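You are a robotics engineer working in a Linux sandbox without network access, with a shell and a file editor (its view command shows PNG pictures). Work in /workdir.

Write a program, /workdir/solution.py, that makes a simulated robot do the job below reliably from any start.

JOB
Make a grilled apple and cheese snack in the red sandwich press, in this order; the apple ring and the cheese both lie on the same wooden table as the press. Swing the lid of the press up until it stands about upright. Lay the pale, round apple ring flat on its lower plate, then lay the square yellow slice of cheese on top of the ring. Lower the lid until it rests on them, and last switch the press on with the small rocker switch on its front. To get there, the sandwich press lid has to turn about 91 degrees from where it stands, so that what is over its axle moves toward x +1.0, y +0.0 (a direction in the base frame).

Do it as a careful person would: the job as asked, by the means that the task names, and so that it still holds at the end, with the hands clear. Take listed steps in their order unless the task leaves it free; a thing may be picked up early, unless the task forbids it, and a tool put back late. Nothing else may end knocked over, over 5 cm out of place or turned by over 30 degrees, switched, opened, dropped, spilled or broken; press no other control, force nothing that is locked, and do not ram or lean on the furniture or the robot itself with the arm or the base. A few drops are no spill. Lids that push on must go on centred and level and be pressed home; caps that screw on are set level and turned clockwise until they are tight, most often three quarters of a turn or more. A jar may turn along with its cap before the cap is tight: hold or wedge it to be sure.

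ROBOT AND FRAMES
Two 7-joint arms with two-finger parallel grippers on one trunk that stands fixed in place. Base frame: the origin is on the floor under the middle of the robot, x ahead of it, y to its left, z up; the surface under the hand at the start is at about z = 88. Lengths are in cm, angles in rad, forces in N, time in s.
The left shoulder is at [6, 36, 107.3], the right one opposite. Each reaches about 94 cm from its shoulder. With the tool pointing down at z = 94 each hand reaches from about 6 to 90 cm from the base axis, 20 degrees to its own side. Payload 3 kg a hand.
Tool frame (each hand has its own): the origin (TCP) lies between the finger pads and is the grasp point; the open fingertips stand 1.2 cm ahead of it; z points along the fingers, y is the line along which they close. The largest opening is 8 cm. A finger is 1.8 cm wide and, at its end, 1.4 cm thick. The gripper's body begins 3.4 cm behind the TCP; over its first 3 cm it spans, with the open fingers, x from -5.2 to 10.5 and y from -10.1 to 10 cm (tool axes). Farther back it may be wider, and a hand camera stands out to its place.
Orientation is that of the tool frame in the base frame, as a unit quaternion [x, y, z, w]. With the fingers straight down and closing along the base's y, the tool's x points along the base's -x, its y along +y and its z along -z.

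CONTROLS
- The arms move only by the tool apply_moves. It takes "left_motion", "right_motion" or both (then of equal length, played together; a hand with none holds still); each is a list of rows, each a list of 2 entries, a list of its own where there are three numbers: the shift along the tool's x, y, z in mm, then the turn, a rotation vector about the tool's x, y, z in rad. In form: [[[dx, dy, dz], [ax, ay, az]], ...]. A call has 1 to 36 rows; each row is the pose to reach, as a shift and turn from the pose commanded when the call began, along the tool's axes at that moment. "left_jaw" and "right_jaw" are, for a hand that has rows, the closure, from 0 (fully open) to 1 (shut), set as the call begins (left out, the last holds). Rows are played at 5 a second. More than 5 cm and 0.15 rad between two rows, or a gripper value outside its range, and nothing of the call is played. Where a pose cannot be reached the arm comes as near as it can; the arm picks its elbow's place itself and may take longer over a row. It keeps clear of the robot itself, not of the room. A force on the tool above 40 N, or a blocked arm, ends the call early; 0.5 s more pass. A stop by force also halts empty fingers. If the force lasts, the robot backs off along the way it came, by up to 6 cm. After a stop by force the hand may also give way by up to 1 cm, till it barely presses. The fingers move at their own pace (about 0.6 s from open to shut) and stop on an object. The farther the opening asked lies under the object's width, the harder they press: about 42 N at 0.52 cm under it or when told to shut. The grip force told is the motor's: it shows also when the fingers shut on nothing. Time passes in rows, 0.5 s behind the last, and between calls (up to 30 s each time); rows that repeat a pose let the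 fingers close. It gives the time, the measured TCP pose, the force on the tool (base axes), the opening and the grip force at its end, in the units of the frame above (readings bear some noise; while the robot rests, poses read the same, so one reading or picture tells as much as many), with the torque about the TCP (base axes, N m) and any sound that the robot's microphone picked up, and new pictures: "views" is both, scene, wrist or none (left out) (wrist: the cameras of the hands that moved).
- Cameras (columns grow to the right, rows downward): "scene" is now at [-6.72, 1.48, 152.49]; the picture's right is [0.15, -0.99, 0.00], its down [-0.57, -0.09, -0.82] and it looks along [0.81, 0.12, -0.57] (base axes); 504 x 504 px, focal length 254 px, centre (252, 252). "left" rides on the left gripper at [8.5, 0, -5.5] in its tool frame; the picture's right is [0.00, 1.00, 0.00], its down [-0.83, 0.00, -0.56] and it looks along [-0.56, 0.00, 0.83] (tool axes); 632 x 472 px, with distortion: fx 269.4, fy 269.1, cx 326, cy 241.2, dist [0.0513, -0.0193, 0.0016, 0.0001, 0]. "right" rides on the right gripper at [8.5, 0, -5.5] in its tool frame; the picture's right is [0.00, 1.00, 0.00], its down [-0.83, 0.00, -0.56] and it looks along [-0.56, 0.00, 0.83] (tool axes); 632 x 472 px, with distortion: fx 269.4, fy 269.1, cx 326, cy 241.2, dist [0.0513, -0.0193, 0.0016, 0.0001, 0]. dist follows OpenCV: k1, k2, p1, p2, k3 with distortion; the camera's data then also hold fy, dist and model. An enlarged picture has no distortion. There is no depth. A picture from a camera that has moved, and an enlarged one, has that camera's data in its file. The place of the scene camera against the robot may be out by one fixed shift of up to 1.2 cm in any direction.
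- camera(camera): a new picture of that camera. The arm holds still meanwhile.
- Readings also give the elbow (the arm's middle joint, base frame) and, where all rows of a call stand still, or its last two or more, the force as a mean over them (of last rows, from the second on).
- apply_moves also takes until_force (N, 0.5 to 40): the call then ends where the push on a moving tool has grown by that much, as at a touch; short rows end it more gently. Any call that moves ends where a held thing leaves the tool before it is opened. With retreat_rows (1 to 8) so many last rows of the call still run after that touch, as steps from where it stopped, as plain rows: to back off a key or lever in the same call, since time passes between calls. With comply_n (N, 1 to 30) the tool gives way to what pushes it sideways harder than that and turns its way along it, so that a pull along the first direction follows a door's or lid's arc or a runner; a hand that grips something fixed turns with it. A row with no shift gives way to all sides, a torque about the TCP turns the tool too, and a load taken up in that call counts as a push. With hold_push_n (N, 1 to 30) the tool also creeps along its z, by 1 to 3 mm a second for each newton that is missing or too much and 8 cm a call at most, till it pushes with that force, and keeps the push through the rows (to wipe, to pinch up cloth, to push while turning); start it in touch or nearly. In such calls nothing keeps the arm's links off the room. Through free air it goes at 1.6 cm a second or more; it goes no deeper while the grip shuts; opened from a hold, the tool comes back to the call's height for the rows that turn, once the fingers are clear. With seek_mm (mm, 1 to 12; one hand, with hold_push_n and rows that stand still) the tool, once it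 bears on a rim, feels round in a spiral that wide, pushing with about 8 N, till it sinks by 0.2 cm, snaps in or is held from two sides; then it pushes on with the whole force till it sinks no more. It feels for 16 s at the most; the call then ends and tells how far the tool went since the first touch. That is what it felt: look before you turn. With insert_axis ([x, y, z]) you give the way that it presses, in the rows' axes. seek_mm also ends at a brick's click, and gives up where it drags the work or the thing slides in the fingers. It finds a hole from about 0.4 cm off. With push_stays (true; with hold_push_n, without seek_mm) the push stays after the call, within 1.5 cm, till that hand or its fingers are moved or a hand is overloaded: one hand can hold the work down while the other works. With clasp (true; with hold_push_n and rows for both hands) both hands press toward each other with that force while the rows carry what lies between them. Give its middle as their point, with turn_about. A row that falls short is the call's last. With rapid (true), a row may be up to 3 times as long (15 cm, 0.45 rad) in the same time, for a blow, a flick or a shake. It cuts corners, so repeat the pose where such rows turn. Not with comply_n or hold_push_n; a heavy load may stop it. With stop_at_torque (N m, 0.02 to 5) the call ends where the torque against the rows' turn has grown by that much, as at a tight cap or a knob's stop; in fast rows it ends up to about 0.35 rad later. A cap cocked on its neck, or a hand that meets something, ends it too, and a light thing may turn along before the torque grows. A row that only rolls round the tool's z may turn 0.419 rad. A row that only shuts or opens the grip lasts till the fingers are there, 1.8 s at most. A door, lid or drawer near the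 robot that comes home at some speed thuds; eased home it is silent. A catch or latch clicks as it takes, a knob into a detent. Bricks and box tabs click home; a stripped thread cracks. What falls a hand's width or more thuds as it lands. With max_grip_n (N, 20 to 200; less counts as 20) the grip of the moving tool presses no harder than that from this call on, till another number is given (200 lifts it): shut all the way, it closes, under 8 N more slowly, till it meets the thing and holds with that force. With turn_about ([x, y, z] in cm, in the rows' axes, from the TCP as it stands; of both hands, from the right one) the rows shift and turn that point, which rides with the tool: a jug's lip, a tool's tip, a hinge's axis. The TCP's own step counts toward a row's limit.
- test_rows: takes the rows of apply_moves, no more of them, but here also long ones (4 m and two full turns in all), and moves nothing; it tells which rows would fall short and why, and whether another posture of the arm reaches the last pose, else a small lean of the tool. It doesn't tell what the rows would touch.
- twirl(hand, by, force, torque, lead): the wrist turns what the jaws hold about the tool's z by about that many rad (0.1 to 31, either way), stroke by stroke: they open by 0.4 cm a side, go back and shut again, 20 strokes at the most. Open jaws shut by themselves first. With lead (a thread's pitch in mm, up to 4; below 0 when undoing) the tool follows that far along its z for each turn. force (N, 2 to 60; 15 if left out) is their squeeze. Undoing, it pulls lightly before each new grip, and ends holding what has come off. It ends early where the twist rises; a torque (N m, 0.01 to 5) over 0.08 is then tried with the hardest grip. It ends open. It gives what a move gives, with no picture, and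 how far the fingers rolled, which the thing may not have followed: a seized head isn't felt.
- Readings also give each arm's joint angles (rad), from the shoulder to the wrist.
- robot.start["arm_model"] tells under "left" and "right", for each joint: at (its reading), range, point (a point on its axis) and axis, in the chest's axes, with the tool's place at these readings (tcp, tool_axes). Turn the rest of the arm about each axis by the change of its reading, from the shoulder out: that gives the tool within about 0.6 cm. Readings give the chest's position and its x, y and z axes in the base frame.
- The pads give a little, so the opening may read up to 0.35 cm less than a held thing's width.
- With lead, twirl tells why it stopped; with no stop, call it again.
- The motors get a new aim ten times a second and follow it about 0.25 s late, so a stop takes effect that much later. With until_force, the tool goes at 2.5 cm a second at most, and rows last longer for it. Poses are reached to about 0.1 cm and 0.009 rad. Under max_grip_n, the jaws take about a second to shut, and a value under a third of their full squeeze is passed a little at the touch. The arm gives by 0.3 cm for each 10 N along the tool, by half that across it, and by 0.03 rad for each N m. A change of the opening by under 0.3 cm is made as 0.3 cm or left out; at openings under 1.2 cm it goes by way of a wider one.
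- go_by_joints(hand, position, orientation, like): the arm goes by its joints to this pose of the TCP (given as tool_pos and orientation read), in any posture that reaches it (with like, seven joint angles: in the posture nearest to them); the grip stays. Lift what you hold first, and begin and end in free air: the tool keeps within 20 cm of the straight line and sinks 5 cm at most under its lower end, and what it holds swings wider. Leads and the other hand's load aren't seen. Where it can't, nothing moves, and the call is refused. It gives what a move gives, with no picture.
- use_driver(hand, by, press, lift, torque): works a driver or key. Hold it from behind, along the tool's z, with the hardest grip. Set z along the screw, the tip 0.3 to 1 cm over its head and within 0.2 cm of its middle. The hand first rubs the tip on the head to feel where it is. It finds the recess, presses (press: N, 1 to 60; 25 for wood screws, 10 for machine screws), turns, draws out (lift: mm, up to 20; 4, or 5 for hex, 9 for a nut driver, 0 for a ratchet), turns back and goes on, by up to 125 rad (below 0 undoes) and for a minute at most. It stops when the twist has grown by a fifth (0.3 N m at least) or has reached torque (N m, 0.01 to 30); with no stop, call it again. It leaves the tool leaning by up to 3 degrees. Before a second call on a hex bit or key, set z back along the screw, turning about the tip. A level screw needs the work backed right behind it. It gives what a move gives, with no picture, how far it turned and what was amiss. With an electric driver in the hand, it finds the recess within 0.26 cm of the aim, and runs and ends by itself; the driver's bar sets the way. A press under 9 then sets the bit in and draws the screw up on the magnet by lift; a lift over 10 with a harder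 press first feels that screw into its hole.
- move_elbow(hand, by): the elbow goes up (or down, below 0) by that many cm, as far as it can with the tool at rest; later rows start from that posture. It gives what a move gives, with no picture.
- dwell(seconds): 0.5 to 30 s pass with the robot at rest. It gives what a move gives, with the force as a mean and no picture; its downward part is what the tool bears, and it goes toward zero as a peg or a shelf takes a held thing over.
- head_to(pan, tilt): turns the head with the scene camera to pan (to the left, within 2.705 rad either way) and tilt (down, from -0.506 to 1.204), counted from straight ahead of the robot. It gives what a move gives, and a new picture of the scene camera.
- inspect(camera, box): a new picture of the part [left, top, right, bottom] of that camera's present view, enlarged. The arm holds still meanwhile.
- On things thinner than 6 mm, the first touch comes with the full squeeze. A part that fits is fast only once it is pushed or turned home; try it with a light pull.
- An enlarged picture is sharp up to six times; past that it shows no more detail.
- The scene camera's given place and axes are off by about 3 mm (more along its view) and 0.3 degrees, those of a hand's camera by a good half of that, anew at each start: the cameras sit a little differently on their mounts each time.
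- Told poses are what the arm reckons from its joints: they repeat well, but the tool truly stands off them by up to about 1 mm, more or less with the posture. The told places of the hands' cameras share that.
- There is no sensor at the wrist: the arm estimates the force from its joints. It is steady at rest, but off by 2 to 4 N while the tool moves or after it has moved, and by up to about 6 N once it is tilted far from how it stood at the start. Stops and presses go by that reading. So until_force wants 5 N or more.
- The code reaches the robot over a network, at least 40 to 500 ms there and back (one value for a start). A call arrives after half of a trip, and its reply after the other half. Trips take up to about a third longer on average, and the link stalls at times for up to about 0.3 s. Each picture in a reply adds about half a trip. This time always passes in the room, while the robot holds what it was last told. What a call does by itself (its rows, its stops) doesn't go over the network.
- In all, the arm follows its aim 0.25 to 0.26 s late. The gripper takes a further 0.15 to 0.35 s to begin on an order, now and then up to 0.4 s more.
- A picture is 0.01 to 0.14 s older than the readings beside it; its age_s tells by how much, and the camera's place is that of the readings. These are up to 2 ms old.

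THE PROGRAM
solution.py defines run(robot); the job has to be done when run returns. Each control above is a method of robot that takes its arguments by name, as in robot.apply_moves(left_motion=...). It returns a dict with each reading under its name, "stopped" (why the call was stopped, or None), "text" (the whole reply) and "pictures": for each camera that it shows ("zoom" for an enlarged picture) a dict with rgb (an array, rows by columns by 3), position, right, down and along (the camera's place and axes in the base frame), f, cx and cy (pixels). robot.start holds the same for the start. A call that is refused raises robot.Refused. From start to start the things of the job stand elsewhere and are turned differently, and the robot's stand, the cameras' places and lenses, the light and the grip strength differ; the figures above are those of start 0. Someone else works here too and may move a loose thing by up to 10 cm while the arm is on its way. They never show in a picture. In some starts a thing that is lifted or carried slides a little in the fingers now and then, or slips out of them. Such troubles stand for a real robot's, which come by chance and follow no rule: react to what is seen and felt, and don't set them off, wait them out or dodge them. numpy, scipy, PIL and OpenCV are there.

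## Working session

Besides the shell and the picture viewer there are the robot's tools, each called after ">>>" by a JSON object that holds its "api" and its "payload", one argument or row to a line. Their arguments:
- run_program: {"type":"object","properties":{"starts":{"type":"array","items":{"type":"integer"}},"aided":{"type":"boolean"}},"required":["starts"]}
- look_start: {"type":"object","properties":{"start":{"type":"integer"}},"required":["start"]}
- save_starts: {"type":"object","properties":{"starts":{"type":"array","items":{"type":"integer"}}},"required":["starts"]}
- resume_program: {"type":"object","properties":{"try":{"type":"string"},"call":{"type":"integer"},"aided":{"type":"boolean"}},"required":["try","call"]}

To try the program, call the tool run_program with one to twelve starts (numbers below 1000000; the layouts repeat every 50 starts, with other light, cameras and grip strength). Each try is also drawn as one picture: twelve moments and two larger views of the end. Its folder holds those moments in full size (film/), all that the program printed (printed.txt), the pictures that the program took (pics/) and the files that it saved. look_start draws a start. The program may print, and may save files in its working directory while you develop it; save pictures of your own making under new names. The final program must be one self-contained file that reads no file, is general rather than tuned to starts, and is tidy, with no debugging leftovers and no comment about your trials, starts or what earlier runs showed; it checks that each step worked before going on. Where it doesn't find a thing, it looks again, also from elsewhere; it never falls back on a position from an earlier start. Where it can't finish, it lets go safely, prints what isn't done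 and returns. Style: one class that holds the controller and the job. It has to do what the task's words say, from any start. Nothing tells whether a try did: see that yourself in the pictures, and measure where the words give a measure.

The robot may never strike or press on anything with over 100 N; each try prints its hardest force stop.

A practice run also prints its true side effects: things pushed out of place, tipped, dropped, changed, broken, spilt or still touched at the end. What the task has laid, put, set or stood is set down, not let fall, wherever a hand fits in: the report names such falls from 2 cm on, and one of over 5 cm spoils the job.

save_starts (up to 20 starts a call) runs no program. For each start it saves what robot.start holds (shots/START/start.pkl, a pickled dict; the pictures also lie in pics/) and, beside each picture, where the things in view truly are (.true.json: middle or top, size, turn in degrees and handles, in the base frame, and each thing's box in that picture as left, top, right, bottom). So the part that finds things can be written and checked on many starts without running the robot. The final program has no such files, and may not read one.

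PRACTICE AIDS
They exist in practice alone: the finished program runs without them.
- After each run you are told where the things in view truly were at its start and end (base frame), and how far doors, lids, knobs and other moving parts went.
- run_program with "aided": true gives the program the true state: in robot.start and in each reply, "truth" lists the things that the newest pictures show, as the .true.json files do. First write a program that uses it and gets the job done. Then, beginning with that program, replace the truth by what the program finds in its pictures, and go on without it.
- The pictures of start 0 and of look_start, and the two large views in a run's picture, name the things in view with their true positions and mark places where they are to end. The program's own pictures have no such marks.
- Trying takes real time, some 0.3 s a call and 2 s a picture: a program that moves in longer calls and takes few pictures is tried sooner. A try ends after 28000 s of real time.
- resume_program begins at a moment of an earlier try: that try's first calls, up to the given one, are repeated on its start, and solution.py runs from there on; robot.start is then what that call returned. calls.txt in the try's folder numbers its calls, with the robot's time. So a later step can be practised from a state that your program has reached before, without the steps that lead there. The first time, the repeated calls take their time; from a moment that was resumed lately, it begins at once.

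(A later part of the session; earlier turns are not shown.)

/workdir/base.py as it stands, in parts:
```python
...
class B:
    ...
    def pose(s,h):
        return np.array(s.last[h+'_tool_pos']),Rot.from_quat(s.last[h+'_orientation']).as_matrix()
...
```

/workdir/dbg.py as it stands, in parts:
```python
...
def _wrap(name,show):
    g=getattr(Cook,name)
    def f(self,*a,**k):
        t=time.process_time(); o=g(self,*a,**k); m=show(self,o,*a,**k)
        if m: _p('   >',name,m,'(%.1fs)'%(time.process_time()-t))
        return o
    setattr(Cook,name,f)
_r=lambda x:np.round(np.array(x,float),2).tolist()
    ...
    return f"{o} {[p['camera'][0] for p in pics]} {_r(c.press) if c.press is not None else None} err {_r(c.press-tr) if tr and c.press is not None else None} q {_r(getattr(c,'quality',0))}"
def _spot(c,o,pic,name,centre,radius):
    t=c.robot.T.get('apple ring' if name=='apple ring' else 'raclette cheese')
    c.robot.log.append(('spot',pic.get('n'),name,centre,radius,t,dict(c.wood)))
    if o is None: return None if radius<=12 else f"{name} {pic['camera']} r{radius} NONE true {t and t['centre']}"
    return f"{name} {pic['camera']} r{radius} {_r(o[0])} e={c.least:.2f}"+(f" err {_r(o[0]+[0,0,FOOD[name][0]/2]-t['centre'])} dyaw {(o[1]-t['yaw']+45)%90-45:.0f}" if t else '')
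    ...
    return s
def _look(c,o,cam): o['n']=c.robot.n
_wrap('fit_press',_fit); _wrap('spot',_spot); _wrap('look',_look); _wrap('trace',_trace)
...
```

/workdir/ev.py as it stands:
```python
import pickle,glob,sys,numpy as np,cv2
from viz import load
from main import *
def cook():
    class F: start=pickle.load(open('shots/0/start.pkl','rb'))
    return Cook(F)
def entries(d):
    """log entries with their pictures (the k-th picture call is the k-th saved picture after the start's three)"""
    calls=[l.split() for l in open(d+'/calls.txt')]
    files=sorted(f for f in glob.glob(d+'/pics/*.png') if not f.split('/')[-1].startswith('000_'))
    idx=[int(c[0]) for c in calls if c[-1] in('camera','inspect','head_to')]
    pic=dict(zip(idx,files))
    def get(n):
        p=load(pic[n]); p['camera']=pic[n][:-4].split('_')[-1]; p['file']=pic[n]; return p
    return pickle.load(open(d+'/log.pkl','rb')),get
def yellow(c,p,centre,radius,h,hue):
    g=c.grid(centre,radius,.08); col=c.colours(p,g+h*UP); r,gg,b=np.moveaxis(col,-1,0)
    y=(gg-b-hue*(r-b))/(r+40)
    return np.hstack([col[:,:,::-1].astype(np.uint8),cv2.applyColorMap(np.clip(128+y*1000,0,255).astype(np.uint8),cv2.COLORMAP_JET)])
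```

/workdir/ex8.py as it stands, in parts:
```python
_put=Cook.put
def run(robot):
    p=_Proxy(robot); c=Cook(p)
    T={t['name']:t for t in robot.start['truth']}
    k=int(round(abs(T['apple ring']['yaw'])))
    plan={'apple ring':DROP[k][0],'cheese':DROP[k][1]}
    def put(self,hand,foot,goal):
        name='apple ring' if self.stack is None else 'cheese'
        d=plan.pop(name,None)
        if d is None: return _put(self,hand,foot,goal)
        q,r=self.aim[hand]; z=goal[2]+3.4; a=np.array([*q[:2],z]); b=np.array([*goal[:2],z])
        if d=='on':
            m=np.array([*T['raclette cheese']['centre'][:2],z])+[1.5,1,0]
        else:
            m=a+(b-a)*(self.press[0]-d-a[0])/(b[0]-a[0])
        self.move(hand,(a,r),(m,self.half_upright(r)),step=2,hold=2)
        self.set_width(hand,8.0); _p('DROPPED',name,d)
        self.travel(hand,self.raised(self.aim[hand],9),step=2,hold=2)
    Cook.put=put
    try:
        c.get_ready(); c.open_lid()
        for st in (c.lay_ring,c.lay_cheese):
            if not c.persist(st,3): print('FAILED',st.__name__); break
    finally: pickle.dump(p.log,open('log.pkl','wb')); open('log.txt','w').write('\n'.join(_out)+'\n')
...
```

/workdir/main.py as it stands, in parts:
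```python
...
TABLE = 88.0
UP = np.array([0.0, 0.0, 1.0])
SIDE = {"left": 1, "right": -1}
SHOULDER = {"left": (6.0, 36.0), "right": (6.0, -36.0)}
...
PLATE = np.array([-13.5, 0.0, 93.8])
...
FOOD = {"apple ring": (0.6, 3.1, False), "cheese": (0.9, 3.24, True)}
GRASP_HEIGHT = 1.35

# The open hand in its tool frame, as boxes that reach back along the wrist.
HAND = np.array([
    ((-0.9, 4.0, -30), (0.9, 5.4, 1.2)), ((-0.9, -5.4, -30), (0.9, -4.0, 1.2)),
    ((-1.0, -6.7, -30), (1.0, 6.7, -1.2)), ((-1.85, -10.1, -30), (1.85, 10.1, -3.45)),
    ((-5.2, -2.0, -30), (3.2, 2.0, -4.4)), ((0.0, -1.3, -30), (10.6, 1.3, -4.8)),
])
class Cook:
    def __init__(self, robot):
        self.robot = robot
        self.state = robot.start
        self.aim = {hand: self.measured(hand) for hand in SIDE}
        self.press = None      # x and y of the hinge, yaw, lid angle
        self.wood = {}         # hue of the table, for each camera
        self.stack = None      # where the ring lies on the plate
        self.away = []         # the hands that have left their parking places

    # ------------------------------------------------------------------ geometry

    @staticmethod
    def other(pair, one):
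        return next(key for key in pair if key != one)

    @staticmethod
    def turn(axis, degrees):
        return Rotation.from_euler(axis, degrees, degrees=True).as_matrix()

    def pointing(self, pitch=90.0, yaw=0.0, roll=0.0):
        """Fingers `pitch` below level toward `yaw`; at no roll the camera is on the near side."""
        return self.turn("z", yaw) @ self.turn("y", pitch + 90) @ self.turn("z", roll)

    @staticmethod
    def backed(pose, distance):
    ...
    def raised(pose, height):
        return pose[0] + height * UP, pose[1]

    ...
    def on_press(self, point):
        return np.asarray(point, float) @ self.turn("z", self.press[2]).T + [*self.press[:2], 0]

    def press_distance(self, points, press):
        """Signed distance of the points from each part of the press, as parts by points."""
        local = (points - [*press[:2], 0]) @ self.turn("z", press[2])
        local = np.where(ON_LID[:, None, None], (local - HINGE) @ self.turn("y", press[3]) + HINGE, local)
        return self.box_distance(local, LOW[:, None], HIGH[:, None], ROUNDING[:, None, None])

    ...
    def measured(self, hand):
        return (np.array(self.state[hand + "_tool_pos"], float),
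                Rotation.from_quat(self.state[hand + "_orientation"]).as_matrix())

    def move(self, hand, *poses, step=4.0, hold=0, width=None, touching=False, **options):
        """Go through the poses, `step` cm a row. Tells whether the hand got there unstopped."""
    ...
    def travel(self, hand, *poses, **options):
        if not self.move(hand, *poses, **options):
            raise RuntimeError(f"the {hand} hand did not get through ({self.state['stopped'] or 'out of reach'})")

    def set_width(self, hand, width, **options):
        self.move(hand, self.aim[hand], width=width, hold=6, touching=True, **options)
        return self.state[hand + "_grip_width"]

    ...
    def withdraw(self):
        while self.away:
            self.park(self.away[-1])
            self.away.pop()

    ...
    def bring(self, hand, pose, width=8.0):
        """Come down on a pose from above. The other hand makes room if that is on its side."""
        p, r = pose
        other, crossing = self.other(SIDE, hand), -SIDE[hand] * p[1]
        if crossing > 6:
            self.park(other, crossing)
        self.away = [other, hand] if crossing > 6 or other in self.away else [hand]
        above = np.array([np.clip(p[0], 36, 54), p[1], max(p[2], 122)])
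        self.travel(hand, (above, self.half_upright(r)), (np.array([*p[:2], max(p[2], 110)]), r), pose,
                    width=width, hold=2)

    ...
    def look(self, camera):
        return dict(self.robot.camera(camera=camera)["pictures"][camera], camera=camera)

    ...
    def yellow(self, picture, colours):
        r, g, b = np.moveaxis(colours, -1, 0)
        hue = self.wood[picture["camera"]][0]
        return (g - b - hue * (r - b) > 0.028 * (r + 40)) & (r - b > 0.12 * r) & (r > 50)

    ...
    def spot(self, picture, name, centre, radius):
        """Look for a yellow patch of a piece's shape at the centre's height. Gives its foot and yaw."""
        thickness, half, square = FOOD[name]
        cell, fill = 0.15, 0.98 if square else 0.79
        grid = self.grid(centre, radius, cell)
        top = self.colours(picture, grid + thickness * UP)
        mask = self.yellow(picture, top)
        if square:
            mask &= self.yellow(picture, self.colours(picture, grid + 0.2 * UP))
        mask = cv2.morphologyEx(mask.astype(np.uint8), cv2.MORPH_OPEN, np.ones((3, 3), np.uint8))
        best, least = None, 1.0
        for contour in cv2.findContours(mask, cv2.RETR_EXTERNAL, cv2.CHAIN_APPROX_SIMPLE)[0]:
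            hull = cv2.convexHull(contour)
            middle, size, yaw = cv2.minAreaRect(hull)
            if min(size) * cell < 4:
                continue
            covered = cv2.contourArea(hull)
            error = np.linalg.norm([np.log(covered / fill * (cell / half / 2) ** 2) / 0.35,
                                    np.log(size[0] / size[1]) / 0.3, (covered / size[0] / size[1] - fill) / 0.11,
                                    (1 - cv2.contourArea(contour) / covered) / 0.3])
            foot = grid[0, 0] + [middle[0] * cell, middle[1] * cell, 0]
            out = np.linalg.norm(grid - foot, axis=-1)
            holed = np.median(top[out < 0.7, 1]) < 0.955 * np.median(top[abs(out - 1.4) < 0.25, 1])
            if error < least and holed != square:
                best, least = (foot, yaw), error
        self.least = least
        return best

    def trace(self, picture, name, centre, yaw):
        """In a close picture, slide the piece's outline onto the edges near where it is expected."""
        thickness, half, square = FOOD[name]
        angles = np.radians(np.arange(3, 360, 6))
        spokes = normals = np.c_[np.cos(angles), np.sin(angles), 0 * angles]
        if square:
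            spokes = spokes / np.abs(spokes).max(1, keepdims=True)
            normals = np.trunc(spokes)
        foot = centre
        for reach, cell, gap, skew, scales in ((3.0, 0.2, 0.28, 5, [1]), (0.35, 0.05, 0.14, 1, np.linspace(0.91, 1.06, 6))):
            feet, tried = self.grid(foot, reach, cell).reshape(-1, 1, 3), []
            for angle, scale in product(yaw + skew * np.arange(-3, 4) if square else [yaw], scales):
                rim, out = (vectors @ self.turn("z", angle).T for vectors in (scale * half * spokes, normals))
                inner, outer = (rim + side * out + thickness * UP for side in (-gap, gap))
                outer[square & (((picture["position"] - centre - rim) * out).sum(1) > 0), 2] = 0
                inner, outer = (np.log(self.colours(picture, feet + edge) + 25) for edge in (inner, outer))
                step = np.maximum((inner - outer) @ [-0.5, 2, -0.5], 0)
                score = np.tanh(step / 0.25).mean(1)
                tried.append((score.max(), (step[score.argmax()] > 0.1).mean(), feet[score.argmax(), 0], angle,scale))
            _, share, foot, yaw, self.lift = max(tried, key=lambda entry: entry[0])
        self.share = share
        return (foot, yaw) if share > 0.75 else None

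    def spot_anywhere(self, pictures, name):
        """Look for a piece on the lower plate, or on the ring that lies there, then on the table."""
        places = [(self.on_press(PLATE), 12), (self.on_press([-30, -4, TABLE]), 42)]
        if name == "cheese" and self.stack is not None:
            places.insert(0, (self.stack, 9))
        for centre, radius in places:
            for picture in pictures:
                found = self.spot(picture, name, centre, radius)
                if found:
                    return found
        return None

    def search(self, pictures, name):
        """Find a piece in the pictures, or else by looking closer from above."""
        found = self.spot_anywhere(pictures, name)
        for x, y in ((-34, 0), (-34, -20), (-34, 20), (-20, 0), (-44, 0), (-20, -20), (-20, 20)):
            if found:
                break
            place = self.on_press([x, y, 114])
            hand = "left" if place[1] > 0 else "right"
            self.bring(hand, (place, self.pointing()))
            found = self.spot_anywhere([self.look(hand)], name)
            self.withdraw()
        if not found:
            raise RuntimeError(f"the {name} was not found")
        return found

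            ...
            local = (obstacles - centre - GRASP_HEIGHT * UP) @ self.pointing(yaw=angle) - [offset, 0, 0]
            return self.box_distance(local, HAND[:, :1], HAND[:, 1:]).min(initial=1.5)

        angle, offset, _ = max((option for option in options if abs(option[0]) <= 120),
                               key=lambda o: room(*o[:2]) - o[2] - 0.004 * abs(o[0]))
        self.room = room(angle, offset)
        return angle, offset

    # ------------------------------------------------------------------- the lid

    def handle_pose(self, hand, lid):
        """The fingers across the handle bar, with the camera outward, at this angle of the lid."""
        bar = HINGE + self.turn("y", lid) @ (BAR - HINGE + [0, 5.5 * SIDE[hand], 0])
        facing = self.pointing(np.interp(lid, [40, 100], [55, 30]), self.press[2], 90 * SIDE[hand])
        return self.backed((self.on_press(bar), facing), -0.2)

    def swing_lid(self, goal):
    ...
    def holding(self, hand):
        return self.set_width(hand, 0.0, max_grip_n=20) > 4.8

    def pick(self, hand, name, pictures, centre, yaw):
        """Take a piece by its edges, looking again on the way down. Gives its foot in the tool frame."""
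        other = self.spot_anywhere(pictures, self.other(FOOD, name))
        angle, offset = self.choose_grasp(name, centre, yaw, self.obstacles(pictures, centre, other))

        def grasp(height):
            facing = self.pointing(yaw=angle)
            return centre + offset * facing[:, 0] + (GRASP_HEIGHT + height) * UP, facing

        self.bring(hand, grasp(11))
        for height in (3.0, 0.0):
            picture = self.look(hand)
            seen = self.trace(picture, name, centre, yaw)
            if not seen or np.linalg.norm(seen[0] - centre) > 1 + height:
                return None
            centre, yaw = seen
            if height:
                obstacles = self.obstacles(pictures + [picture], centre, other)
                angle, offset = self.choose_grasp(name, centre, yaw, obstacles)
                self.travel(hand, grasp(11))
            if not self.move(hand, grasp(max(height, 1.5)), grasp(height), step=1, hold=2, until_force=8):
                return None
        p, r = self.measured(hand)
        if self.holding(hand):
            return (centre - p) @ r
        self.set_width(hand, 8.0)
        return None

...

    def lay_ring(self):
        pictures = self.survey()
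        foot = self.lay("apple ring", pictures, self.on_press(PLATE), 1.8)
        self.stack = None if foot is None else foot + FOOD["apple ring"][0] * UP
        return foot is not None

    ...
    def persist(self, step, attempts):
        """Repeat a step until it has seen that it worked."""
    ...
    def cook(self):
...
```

View /workdir/v/a.png

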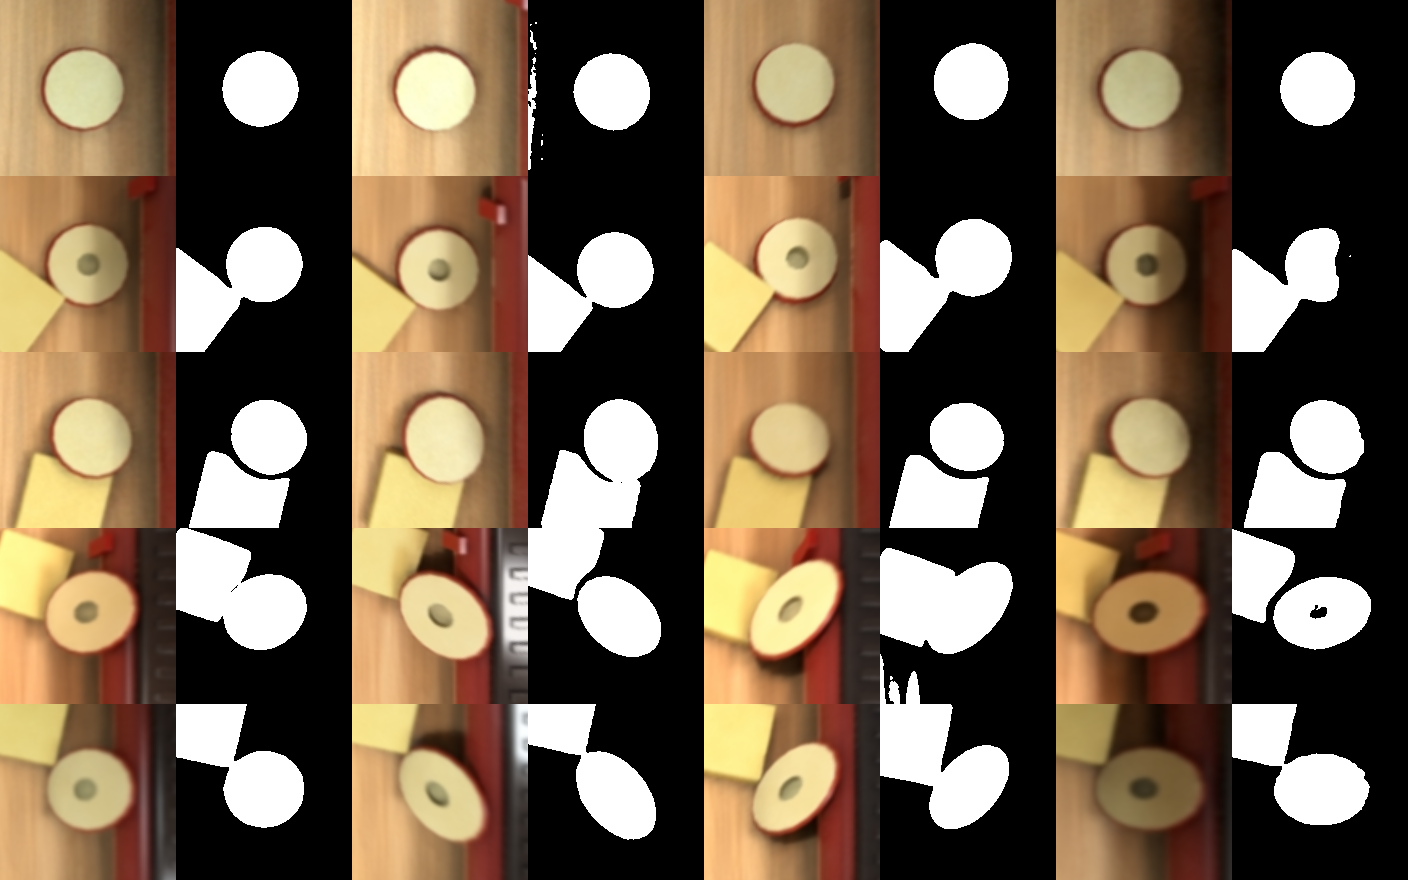

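```bash
cd /workdir && cat > patch1.py <<'E'
import re
s=open('main.py').read()
def between(a,b,new):
    global s
    i=s.index(a); j=s.index(b,i); s=s[:i]+new+s[j:]
def rep(a,b):
    global s
    assert s.count(a)==1,(a,s.count(a)); s=s.replace(a,b)

rep('''GRASP_HEIGHT = 1.35
''','''GRASP_HEIGHT = 1.35
LEVELS = (TABLE, TABLE + 0.9, PLATE[2], PLATE[2] + 0.6)    # what a piece can lie flat on
''')
rep('''        self.away = []         # the hands that have left their parking places
''','''        self.away = []         # the hands that have left their parking places
        self.tries = dict.fromkeys(FOOD, 0)
''')
rep('''Look for a yellow patch of a piece's shape at the centre's height. Gives its foot and yaw."""''',
    '''Look for a yellow patch of a piece's shape at the centre's height. Gives its underside's pose."""''')
rep('best, least = (foot, yaw), error','best, least = (foot, self.turn("z", yaw)), error')
between('    def trace(','    def spot_anywhere','''    def edge_contrast(self, picture, name, feet, rotations, gap, scale=1.0):
        """Along a piece's outline in each pose: how much paler it is inside, and the colour there."""
        thickness, half, square = FOOD[name]
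        angles = np.radians(np.arange(3, 360, 6))
        spokes = normals = np.c_[np.cos(angles), np.sin(angles), 0 * angles]
        if square:
            spokes = spokes / np.abs(spokes).max(1, keepdims=True)
            normals = np.trunc(spokes)
        axes = np.swapaxes(rotations, -1, -2)
        rim, out, up = feet[:, None] + scale * half * spokes @ axes, normals @ axes, thickness * axes[..., 2:, :]
        side_shows = square & (((picture["position"] - rim) * out).sum(-1, keepdims=True) > 0)
        inner = self.colours(picture, rim + up - gap * out)
        outer = self.colours(picture, rim + up * ~side_shows + gap * out)
        return np.maximum(np.log((inner + 25) / (outer + 25)) @ [-0.5, 2, -0.5], 0), inner

    def trace(self, picture, name, pose):
        """In a close picture, slide the piece's outline onto the edges near where it is expected."""
        foot, rotation = pose
        for reach, cell, gap, skew, scales in ((3.0, 0.2, 0.28, 5, [1]),
                                               (0.35, 0.05, 0.14, 1, np.linspace(0.91, 1.06, 6))):
            feet, tried = self.grid(foot, reach, cell).reshape(-1, 3), []
            for angle, scale in product(skew * np.arange(-3, 4) if name == "cheese" else [0], scales):
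                turned = rotation @ self.turn("z", angle)
                contrast, _ = self.edge_contrast(picture, name, feet, turned, gap, scale)
                score = np.tanh(contrast / 0.25).mean(1)
                tried.append((score.max(), (contrast[score.argmax()] > 0.1).mean(), feet[score.argmax()], turned))
            _, share, foot, rotation = max(tried, key=lambda entry: entry[0])
        self.share = share
        return (foot, rotation) if share > 0.75 else None

    def fit_piece(self, pictures, name, centre):
        """From two close pictures, find a piece at any height and tilt: the best guesses breed."""
        feet = np.concatenate([self.grid([*centre[:2], z], 30, 1.5) for z in TABLE + np.arange(0.5, 8, 2)])
        feet = feet[np.all([self.yellow(picture, self.colours(picture, feet)) for picture in pictures], 0)]
        if len(feet) == 0:
            return None
        random = np.random.default_rng(self.tries[name])
        feet = random.choice(feet, 400)
        turns = Rotation.from_euler("zyz", random.uniform(0, [360, 65, 360], (400, 3)), degrees=True).as_matrix()
        for gap, keep in zip(np.geomspace(1.2, 0.16, 40), np.geomspace(400, 12, 40).astype(int)):
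            count, brood = len(feet), 4000 // len(feet)
            nudge = (random.normal(0, gap, (count, brood, 6)) * np.linspace(0, 1, brood)[:, None]).reshape(-1, 6)
            feet = feet.repeat(brood, 0) + nudge[:, :3]
            turns = Rotation.from_rotvec(nudge[:, 3:] / 2).as_matrix() @ turns.repeat(brood, 0)
            edges = [self.edge_contrast(picture, name, feet, turns, gap) for picture in pictures]
            contrast = np.array([step * self.yellow(p, inner) for p, (step, inner) in zip(pictures, edges)])
            score = np.tanh(contrast / 0.25).mean((0, 2)) * (turns[:, 2, 2] > 0.2)
            best = score.reshape(count, brood).argmax(1) + brood * np.arange(count)
            best = best[np.argsort(-score[best])[:keep]]
            feet, turns = feet[best], turns[best]
        self.share = (contrast[:, best[0]] > 0.1).mean(1)
        return (feet[0], turns[0]) if (contrast[:, best[0]] > 0.1).mean() > 0.76 else None

''')
between('    def search(','    # ------------------------------------------------------------------- the lid','''    def search(self, name):
        """Look from above for a piece that is hidden, leans, or lies against the other one."""
        for x, y in ((-32, 0), (-43, 0), (-30, -22), (-30, 22)):
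            place = self.on_press([x, y, 112])
            hand, pictures = "left" if place[1] > 0 else "right", []
            self.bring(hand, (place - [0, 10 * SIDE[hand], 0], self.pointing()))
            for side in (-10, 10):
                self.travel(hand, (place + [0, side * SIDE[hand], 0], self.pointing()), hold=2)
                pictures.append(self.look(hand))
            self.withdraw()
            found = self.fit_piece(pictures, name, place + [8, 0, 0])
            if found:
                return found
        raise RuntimeError(f"the {name} was not found")

    def obstacles(self, pictures, centre):
        """The top points of what stands around a piece: the press, crockery and the other piece."""
        ground = TABLE if centre[2] < PLATE[2] - 0.5 else PLATE[2]
        grid = self.grid([*centre[:2], ground], 16, 0.5)
        beside = np.linalg.norm((grid - centre)[..., :2], axis=-1) > 4.5
        food = sum(self.yellow(picture, self.colours(picture, grid + 0.7 * UP)) for picture in pictures) >= 2
        top, footing = np.where(food & beside, ground + 0.9, 0), None
        for height in np.arange(0.75, 14, 0.5):
            layer = grid + height * UP
            pale, bare = 0, False
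            for picture in pictures:
                colours = self.colours(picture, layer)
                r, g, b = np.moveaxis(colours, -1, 0)
                saturation = (r - b) / np.maximum(r, 1) / self.wood[picture["camera"]][1]
                pale = pale + ((saturation < 0.7) & (r > 110))
                bare = bare | ((saturation > 0.85) & (r > 60) & (g > 0.6 * r)) | self.yellow(picture, colours)
            solid = (pale >= 2) & ~bare & beside
            if footing is None:
                footing = cv2.dilate(solid.astype(np.uint8), np.ones((11, 11), np.uint8)) > 0
            press = self.press_distance(layer.reshape(-1, 3), self.press).min(0).reshape(top.shape) < 0
            top[solid & footing | press] = ground + height + 0.25
        return np.c_[grid[top > 0][:, :2], top[top > 0]]

    def grasp(self, piece, angle, offset):
        """Fingers down on two sides of a piece, their tips as low as what it lies on allows."""
        (foot, rotation), facing = piece, self.pointing(yaw=angle)
        floor = max(level for level in LEVELS if level < max(foot[2], TABLE) + 0.3)
        height = max(floor, foot[2] - 0.3 - self.lean(piece) ** 2) + GRASP_HEIGHT
        return np.array([*(foot + 0.3 * rotation[:, 2])[:2], height]) + offset * facing[:, 0], facing

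    def choose_grasp(self, name, piece, obstacles):
        """The hand's yaw and its offset along the piece that leave room and close along a level line."""
        if name == "cheese":
            edges = [np.degrees(np.arctan2(-x, y)) for x, y, _ in (*piece[1].T[:2], *-piece[1].T[:2])]
            options = [(edge + skew, offset, 0.06 * abs(skew) + (0.35 + 2 * self.lean(piece)) * abs(offset))
                       for edge, skew, offset in product(edges, (0, -7, 7, -13, 13), (0, -1, 1, -1.8, 1.8))]
        else:
            options = [(angle, 0, 0) for angle in range(-120, 121, 10)]

        def merit(option):
            angle, offset, cost = option
            place, facing = self.grasp(piece, angle, offset)
            room = self.box_distance((obstacles - place) @ facing, HAND[:, :1], HAND[:, 1:]).min(initial=1.5)
            self.room = room
            return room - cost - 0.004 * abs(angle) - 4 * abs(piece[1][:, 2] @ facing[:, 1])

        best = max((option for option in options if abs(option[0]) <= 120), key=merit)
        merit(best)
        return best[:2]

''')
rep('''    @staticmethod
    def box_distance(''','''    @staticmethod
    def lean(pose):
        return np.linalg.norm(pose[1][:2, 2])

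    @staticmethod
    def box_distance(''')
between('    def pick(','    def lay_ring','''    def pick(self, hand, name, pictures, piece):
        """Take a piece by its edges, looking again on the way down. Gives its foot in the tool frame."""
        choice = self.choose_grasp(name, piece, self.obstacles(pictures, piece[0]))
        self.bring(hand, self.raised(self.grasp(piece, *choice), 11))
        for height in (3.0, 0.0):
            picture = self.look(hand)
            seen = self.trace(picture, name, piece)
            if not seen or np.linalg.norm(seen[0] - piece[0]) > 1 + height:
                return None
            piece = seen
            if height:
                choice = self.choose_grasp(name, piece, self.obstacles(pictures + [picture], piece[0]))
                self.travel(hand, self.raised(self.grasp(piece, *choice), 11))
            grasp = self.grasp(piece, *choice)
            self.move(hand, self.raised(grasp, max(height, 2)), self.raised(grasp, height),
                      step=1 if height else 0.4, hold=2, until_force=8)
            if self.aim[hand][0][2] > grasp[0][2] + height + 0.6:
                return None
        p, r = self.measured(hand)
        if self.holding(hand):
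            return np.array([*((piece[0] - p) @ r)[:2], max(p[2] - piece[0][2], 1.25)])
        self.set_width(hand, 8.0)
        return None

    def put(self, hand, foot, goal, clearance):
        """Carry the held piece over the goal and set it down there, or else on what is under it."""
        facing = self.pointing(yaw=self.press[2])
        place = goal - facing @ foot + 0.05 * UP, facing
        over = self.raised(place, clearance)
        for _ in range(3):
            p, r = self.aim[hand]
            arrived = self.move(hand, (np.array([*p[:2], over[0][2]]), r), over, step=2, hold=2)
            held = self.holding(hand)
            if arrived or not held:
                break
        if held:
            p, r = self.aim[hand]
            below = place if arrived else (np.array([*p[:2], TABLE + foot[2]]), r)
            if not self.move(hand, below, step=0.4, hold=2, until_force=6):
                self.move(hand, below, step=0.2, hold=2, until_force=6)
        self.set_width(hand, 8.0)
        self.travel(hand, self.raised(self.aim[hand], 9), step=2, hold=2)

    def lay(self, name, pictures, goal, tolerance):
        """Move a piece to the goal. Gives where it is then seen to lie, if that is near enough."""
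        self.tries[name] += 1
        piece = (self.tries[name] % 3 and self.spot_anywhere(pictures, name)) or self.search(name)
        hand = min(SIDE, key=lambda h: max(np.linalg.norm(p[:2] - SHOULDER[h]) for p in (piece[0], goal)))
        foot = self.pick(hand, name, pictures, piece)
        if foot is None:
            return None
        self.put(hand, foot, goal, 2 + 4 * self.lean(piece))
        seen = self.trace(self.look(hand), name, (goal, self.turn("z", self.press[2])))
        return seen[0] if seen and np.linalg.norm(seen[0] - goal) < tolerance else None

''')
rep('''    @staticmethod
    def other(pair, one):
        return next(key for key in pair if key != one)

''','')
rep('other, crossing = self.other(SIDE, hand), -SIDE[hand] * p[1]','other, crossing = "right" if hand == "left" else "left", -SIDE[hand] * p[1]')
open('main.py','w').write(s)

d=open('dbg.py').read()
i=d.index('def _spot'); j=d.index('def _look')
d=d[:i]+'''def _yaw(o): return np.degrees(np.arctan2(o[1][1,0],o[1][0,0]))
def _mid(o,name): return o[0]+o[1][:,2]*FOOD[name][0]/2
def _true(c,name): return c.robot.T.get('apple ring' if name=='apple ring' else 'raclette cheese')
def _spot(c,o,pic,name,centre,radius):
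    t=_true(c,name)
    c.robot.log.append(('spot',pic.get('n'),name,centre,radius,t,dict(c.wood)))
    if o is None: return None if radius<=12 else f"{name} {pic['camera']} r{radius} NONE true {t and t['centre']}"
    return f"{name} {pic['camera']} r{radius} {_r(o[0])} e={c.least:.2f}"+(f" err {_r(_mid(o,name)-t['centre'])} dyaw {(_yaw(o)-t['yaw']+45)%90-45:.0f}" if t else '')
def _trace(c,o,pic,name,pose):
    t=_true(c,name)
    c.robot.log.append(('trace',pic.get('n'),name,pose,t))
    s=f"{name} {pic['camera']} share {c.share:.2f} "+(f"{_r(o[0])} moved {_r((o[0]-pose[0])[:2])} yaw {_yaw(o):.0f}" if o else f"NONE at {_r(pose[0])}")
    if t: s+=f" err {_r(_mid(o or pose,name)-t['centre'])} tyaw {t['yaw']}"
    return s
def _piece(c,o,pics,name,centre):
    t=_true(c,name)
    c.robot.log.append(('piece',[p.get('n') for p in pics],name,centre,t,dict(c.wood)))
    return f"{name} share {_r(getattr(c,'share',0))} "+(f"{_r(_mid(o,name))} normal {_r(o[1][:,2])}" if o else "NONE")+f" true {t and t['centre']}"
_wrap('fit_piece',_piece)
'''+d[j:]
open('dbg.py','w').write(d)
e=open('ex8.py').read()
e=e.replace('def put(self,hand,foot,goal):','def put(self,hand,foot,goal,cl):').replace('_put(self,hand,foot,goal)','_put(self,hand,foot,goal,cl)').replace('c.persist(st,3)','c.persist(st,5)')
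open('ex8.py','w').write(e)
E
python3 patch1.py && cat > t19.py <<'E'
import time
from ev import *
c=cook()
for s in (124,107,123,106,110):
    d=f'runs/014_start{s}'
    log,get=entries(d)
    sp=[e for e in log if e[0]=='spot' and e[2]=='apple ring' and e[4]==42]
    seen=[]
    for e in sp:
        if e[1]>33 and e[1] not in seen: seen.append(e[1]); last=e
    c.wood=last[6]
    for pair in ((3,4),(3,5),(6,8)):
      pics=[get(seen[k]) for k in pair]
      for name in FOOD:
        t=time.time(); o=c.fit_piece(pics,name,np.array(last[3]))
        print(s,pair,name,o and (np.round(o[0]+o[1][:,2]*FOOD[name][0]/2,2).tolist(),np.round(o[1][:,2],2).tolist()),'share',np.round(c.share,2),last[5]['centre'] if name=='apple ring' else '', '%.1fs'%(time.time()-t))
E
python3 t19.py
```

```text
124 (3, 4) apple ring ([48.52, -7.68, 88.19], [-0.02, -0.0, 1.0]) share [1. 1.] [48.9, -7.8, 88.3] 4.8s
124 (3, 4) cheese None share [0.82 0.38]  5.2s
124 (3, 5) apple ring None share [0.98 0.37] [48.9, -7.8, 88.3] 4.4s
124 (3, 5) cheese None share [0.67 0.53]  4.6s
124 (6, 8) apple ring None share [0.77 0.73] [48.9, -7.8, 88.3] 6.2s
124 (6, 8) cheese None share [0.57 0.48]  4.8s
107 (3, 4) apple ring ([50.85, -10.43, 88.68], [0.03, 0.01, 1.0]) share [0.9  0.97] [51.2, -10.6, 88.3] 6.2s
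107 (3, 4) cheese ([44.59, -7.06, 88.7], [0.08, 0.02, 1.0]) share [0.97 0.98]  4.9s
107 (3, 5) apple ring None share [0.98 0.38] [51.2, -10.6, 88.3] 5.4s
107 (3, 5) cheese ([44.79, -7.17, 88.7], [0.0, -0.01, 1.0]) share [0.93 0.95]  5.3s
107 (6, 8) apple ring ([50.91, -10.51, 88.58], [-0.02, 0.0, 1.0]) share [1. 1.] [51.2, -10.6, 88.3] 4.2s
107 (6, 8) cheese None share [0.55 0.63]  4.4s
123 (3, 4) apple ring ([50.25, -6.69, 88.77], [0.02, -0.13, 0.99]) share [1. 1.] [50.0, -6.5, 88.8] 4.3s
123 (3, 4) cheese ([48.08, -1.55, 88.49], [-0.04, 0.07, 1.0]) share [0.82 0.8 ]  4.6s
123 (3, 5) apple ring None share [1.   0.42] [50.0, -6.5, 88.8] 4.4s
123 (3, 5) cheese ([47.97, -1.34, 88.06], [0.05, -0.25, 0.97]) share [0.77 0.88]  4.2s
123 (6, 8) apple ring ([50.23, -6.65, 88.58], [0.02, -0.16, 0.99]) share [1. 1.] [50.0, -6.5, 88.8] 4.4s
123 (6, 8) cheese None share [0.75 0.5 ]  4.4s
106 (3, 4) apple ring ([57.66, -0.61, 91.48], [-0.76, -0.01, 0.65]) share [0.98 0.83] [57.7, -0.4, 91.4] 4.9s
106 (3, 4) cheese ([53.99, -4.37, 88.48], [0.03, 0.01, 1.0]) share [0.82 0.88]  4.1s
106 (3, 5) apple ring ([57.65, -0.64, 91.41], [-0.73, 0.02, 0.69]) share [1. 1.] [57.7, -0.4, 91.4] 4.1s
106 (3, 5) cheese ([53.88, -4.44, 88.49], [0.03, -0.02, 1.0]) share [0.85 0.77]  5.2s
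106 (6, 8) apple ring ([57.73, -0.59, 91.51], [-0.69, 0.01, 0.72]) share [1. 1.] [57.7, -0.4, 91.4] 4.3s
106 (6, 8) cheese None share [0.7  0.67]  4.6s
110 (3, 4) apple ring ([52.01, -0.58, 90.8], [-0.75, -0.04, 0.66]) share [1. 1.] [52.2, -0.4, 90.5] 4.6s
110 (3, 4) cheese ([47.67, -6.45, 88.71], [0.03, 0.03, 1.0]) share [0.98 1.  ]  4.6s
110 (3, 5) apple ring ([52.26, -0.58, 90.37], [-0.75, -0.02, 0.67]) share [1. 1.] [52.2, -0.4, 90.5] 4.4s
110 (3, 5) cheese ([47.89, -6.55, 88.29], [0.01, -0.04, 1.0]) share [0.98 1.  ]  4.5s
110 (6, 8) apple ring ([51.94, -0.51, 90.87], [-0.74, -0.03, 0.67]) share [1. 1.] [52.2, -0.4, 90.5] 4.3s
110 (6, 8) cheese ([49.19, -5.96, 88.55], [-0.86, -0.11, 0.49]) share [0.67 0.88]  5.0s
```

```bash
cd /workdir && python3 - <<'E'
s=open('main.py').read()
def rep(a,b):
    global s
    assert s.count(a)==1,(a,s.count(a)); s=s.replace(a,b)
rep('''            score = np.tanh(contrast / 0.25).mean((0, 2)) * (turns[:, 2, 2] > 0.2)
''','''            possible = (turns[:, 2, 2] > 0.2) & (feet[:, 2] - 3.3 * np.hypot(*turns[:, :2, 2].T) > TABLE - 0.8)
            score = np.tanh(contrast / 0.25).mean((0, 2)) * possible
''')
rep('''        floor = max(level for level in LEVELS if level < max(foot[2], TABLE) + 0.3)
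        height = max(floor, foot[2] - 0.3 - self.lean(piece) ** 2) + GRASP_HEIGHT
''','''        floors = [level for level in LEVELS if level < foot[2] + 0.3 - 2 * self.lean(piece)]
        height = max(TABLE, *floors, foot[2] - 0.3 - self.lean(piece) ** 2) + GRASP_HEIGHT
''')
rep('LEVELS = (TABLE, TABLE + 0.9, PLATE[2], PLATE[2] + 0.6)    # what a piece can lie flat on','LEVELS = (TABLE + 0.9, PLATE[2], PLATE[2] + 0.6)    # the tops of the cheese, the plate and the ring on it')
open('main.py','w').write(s)
E
cat main.py dbg.py ex8.py > solution.py; python3 -c "import solution"
```

```text
(no output)
```

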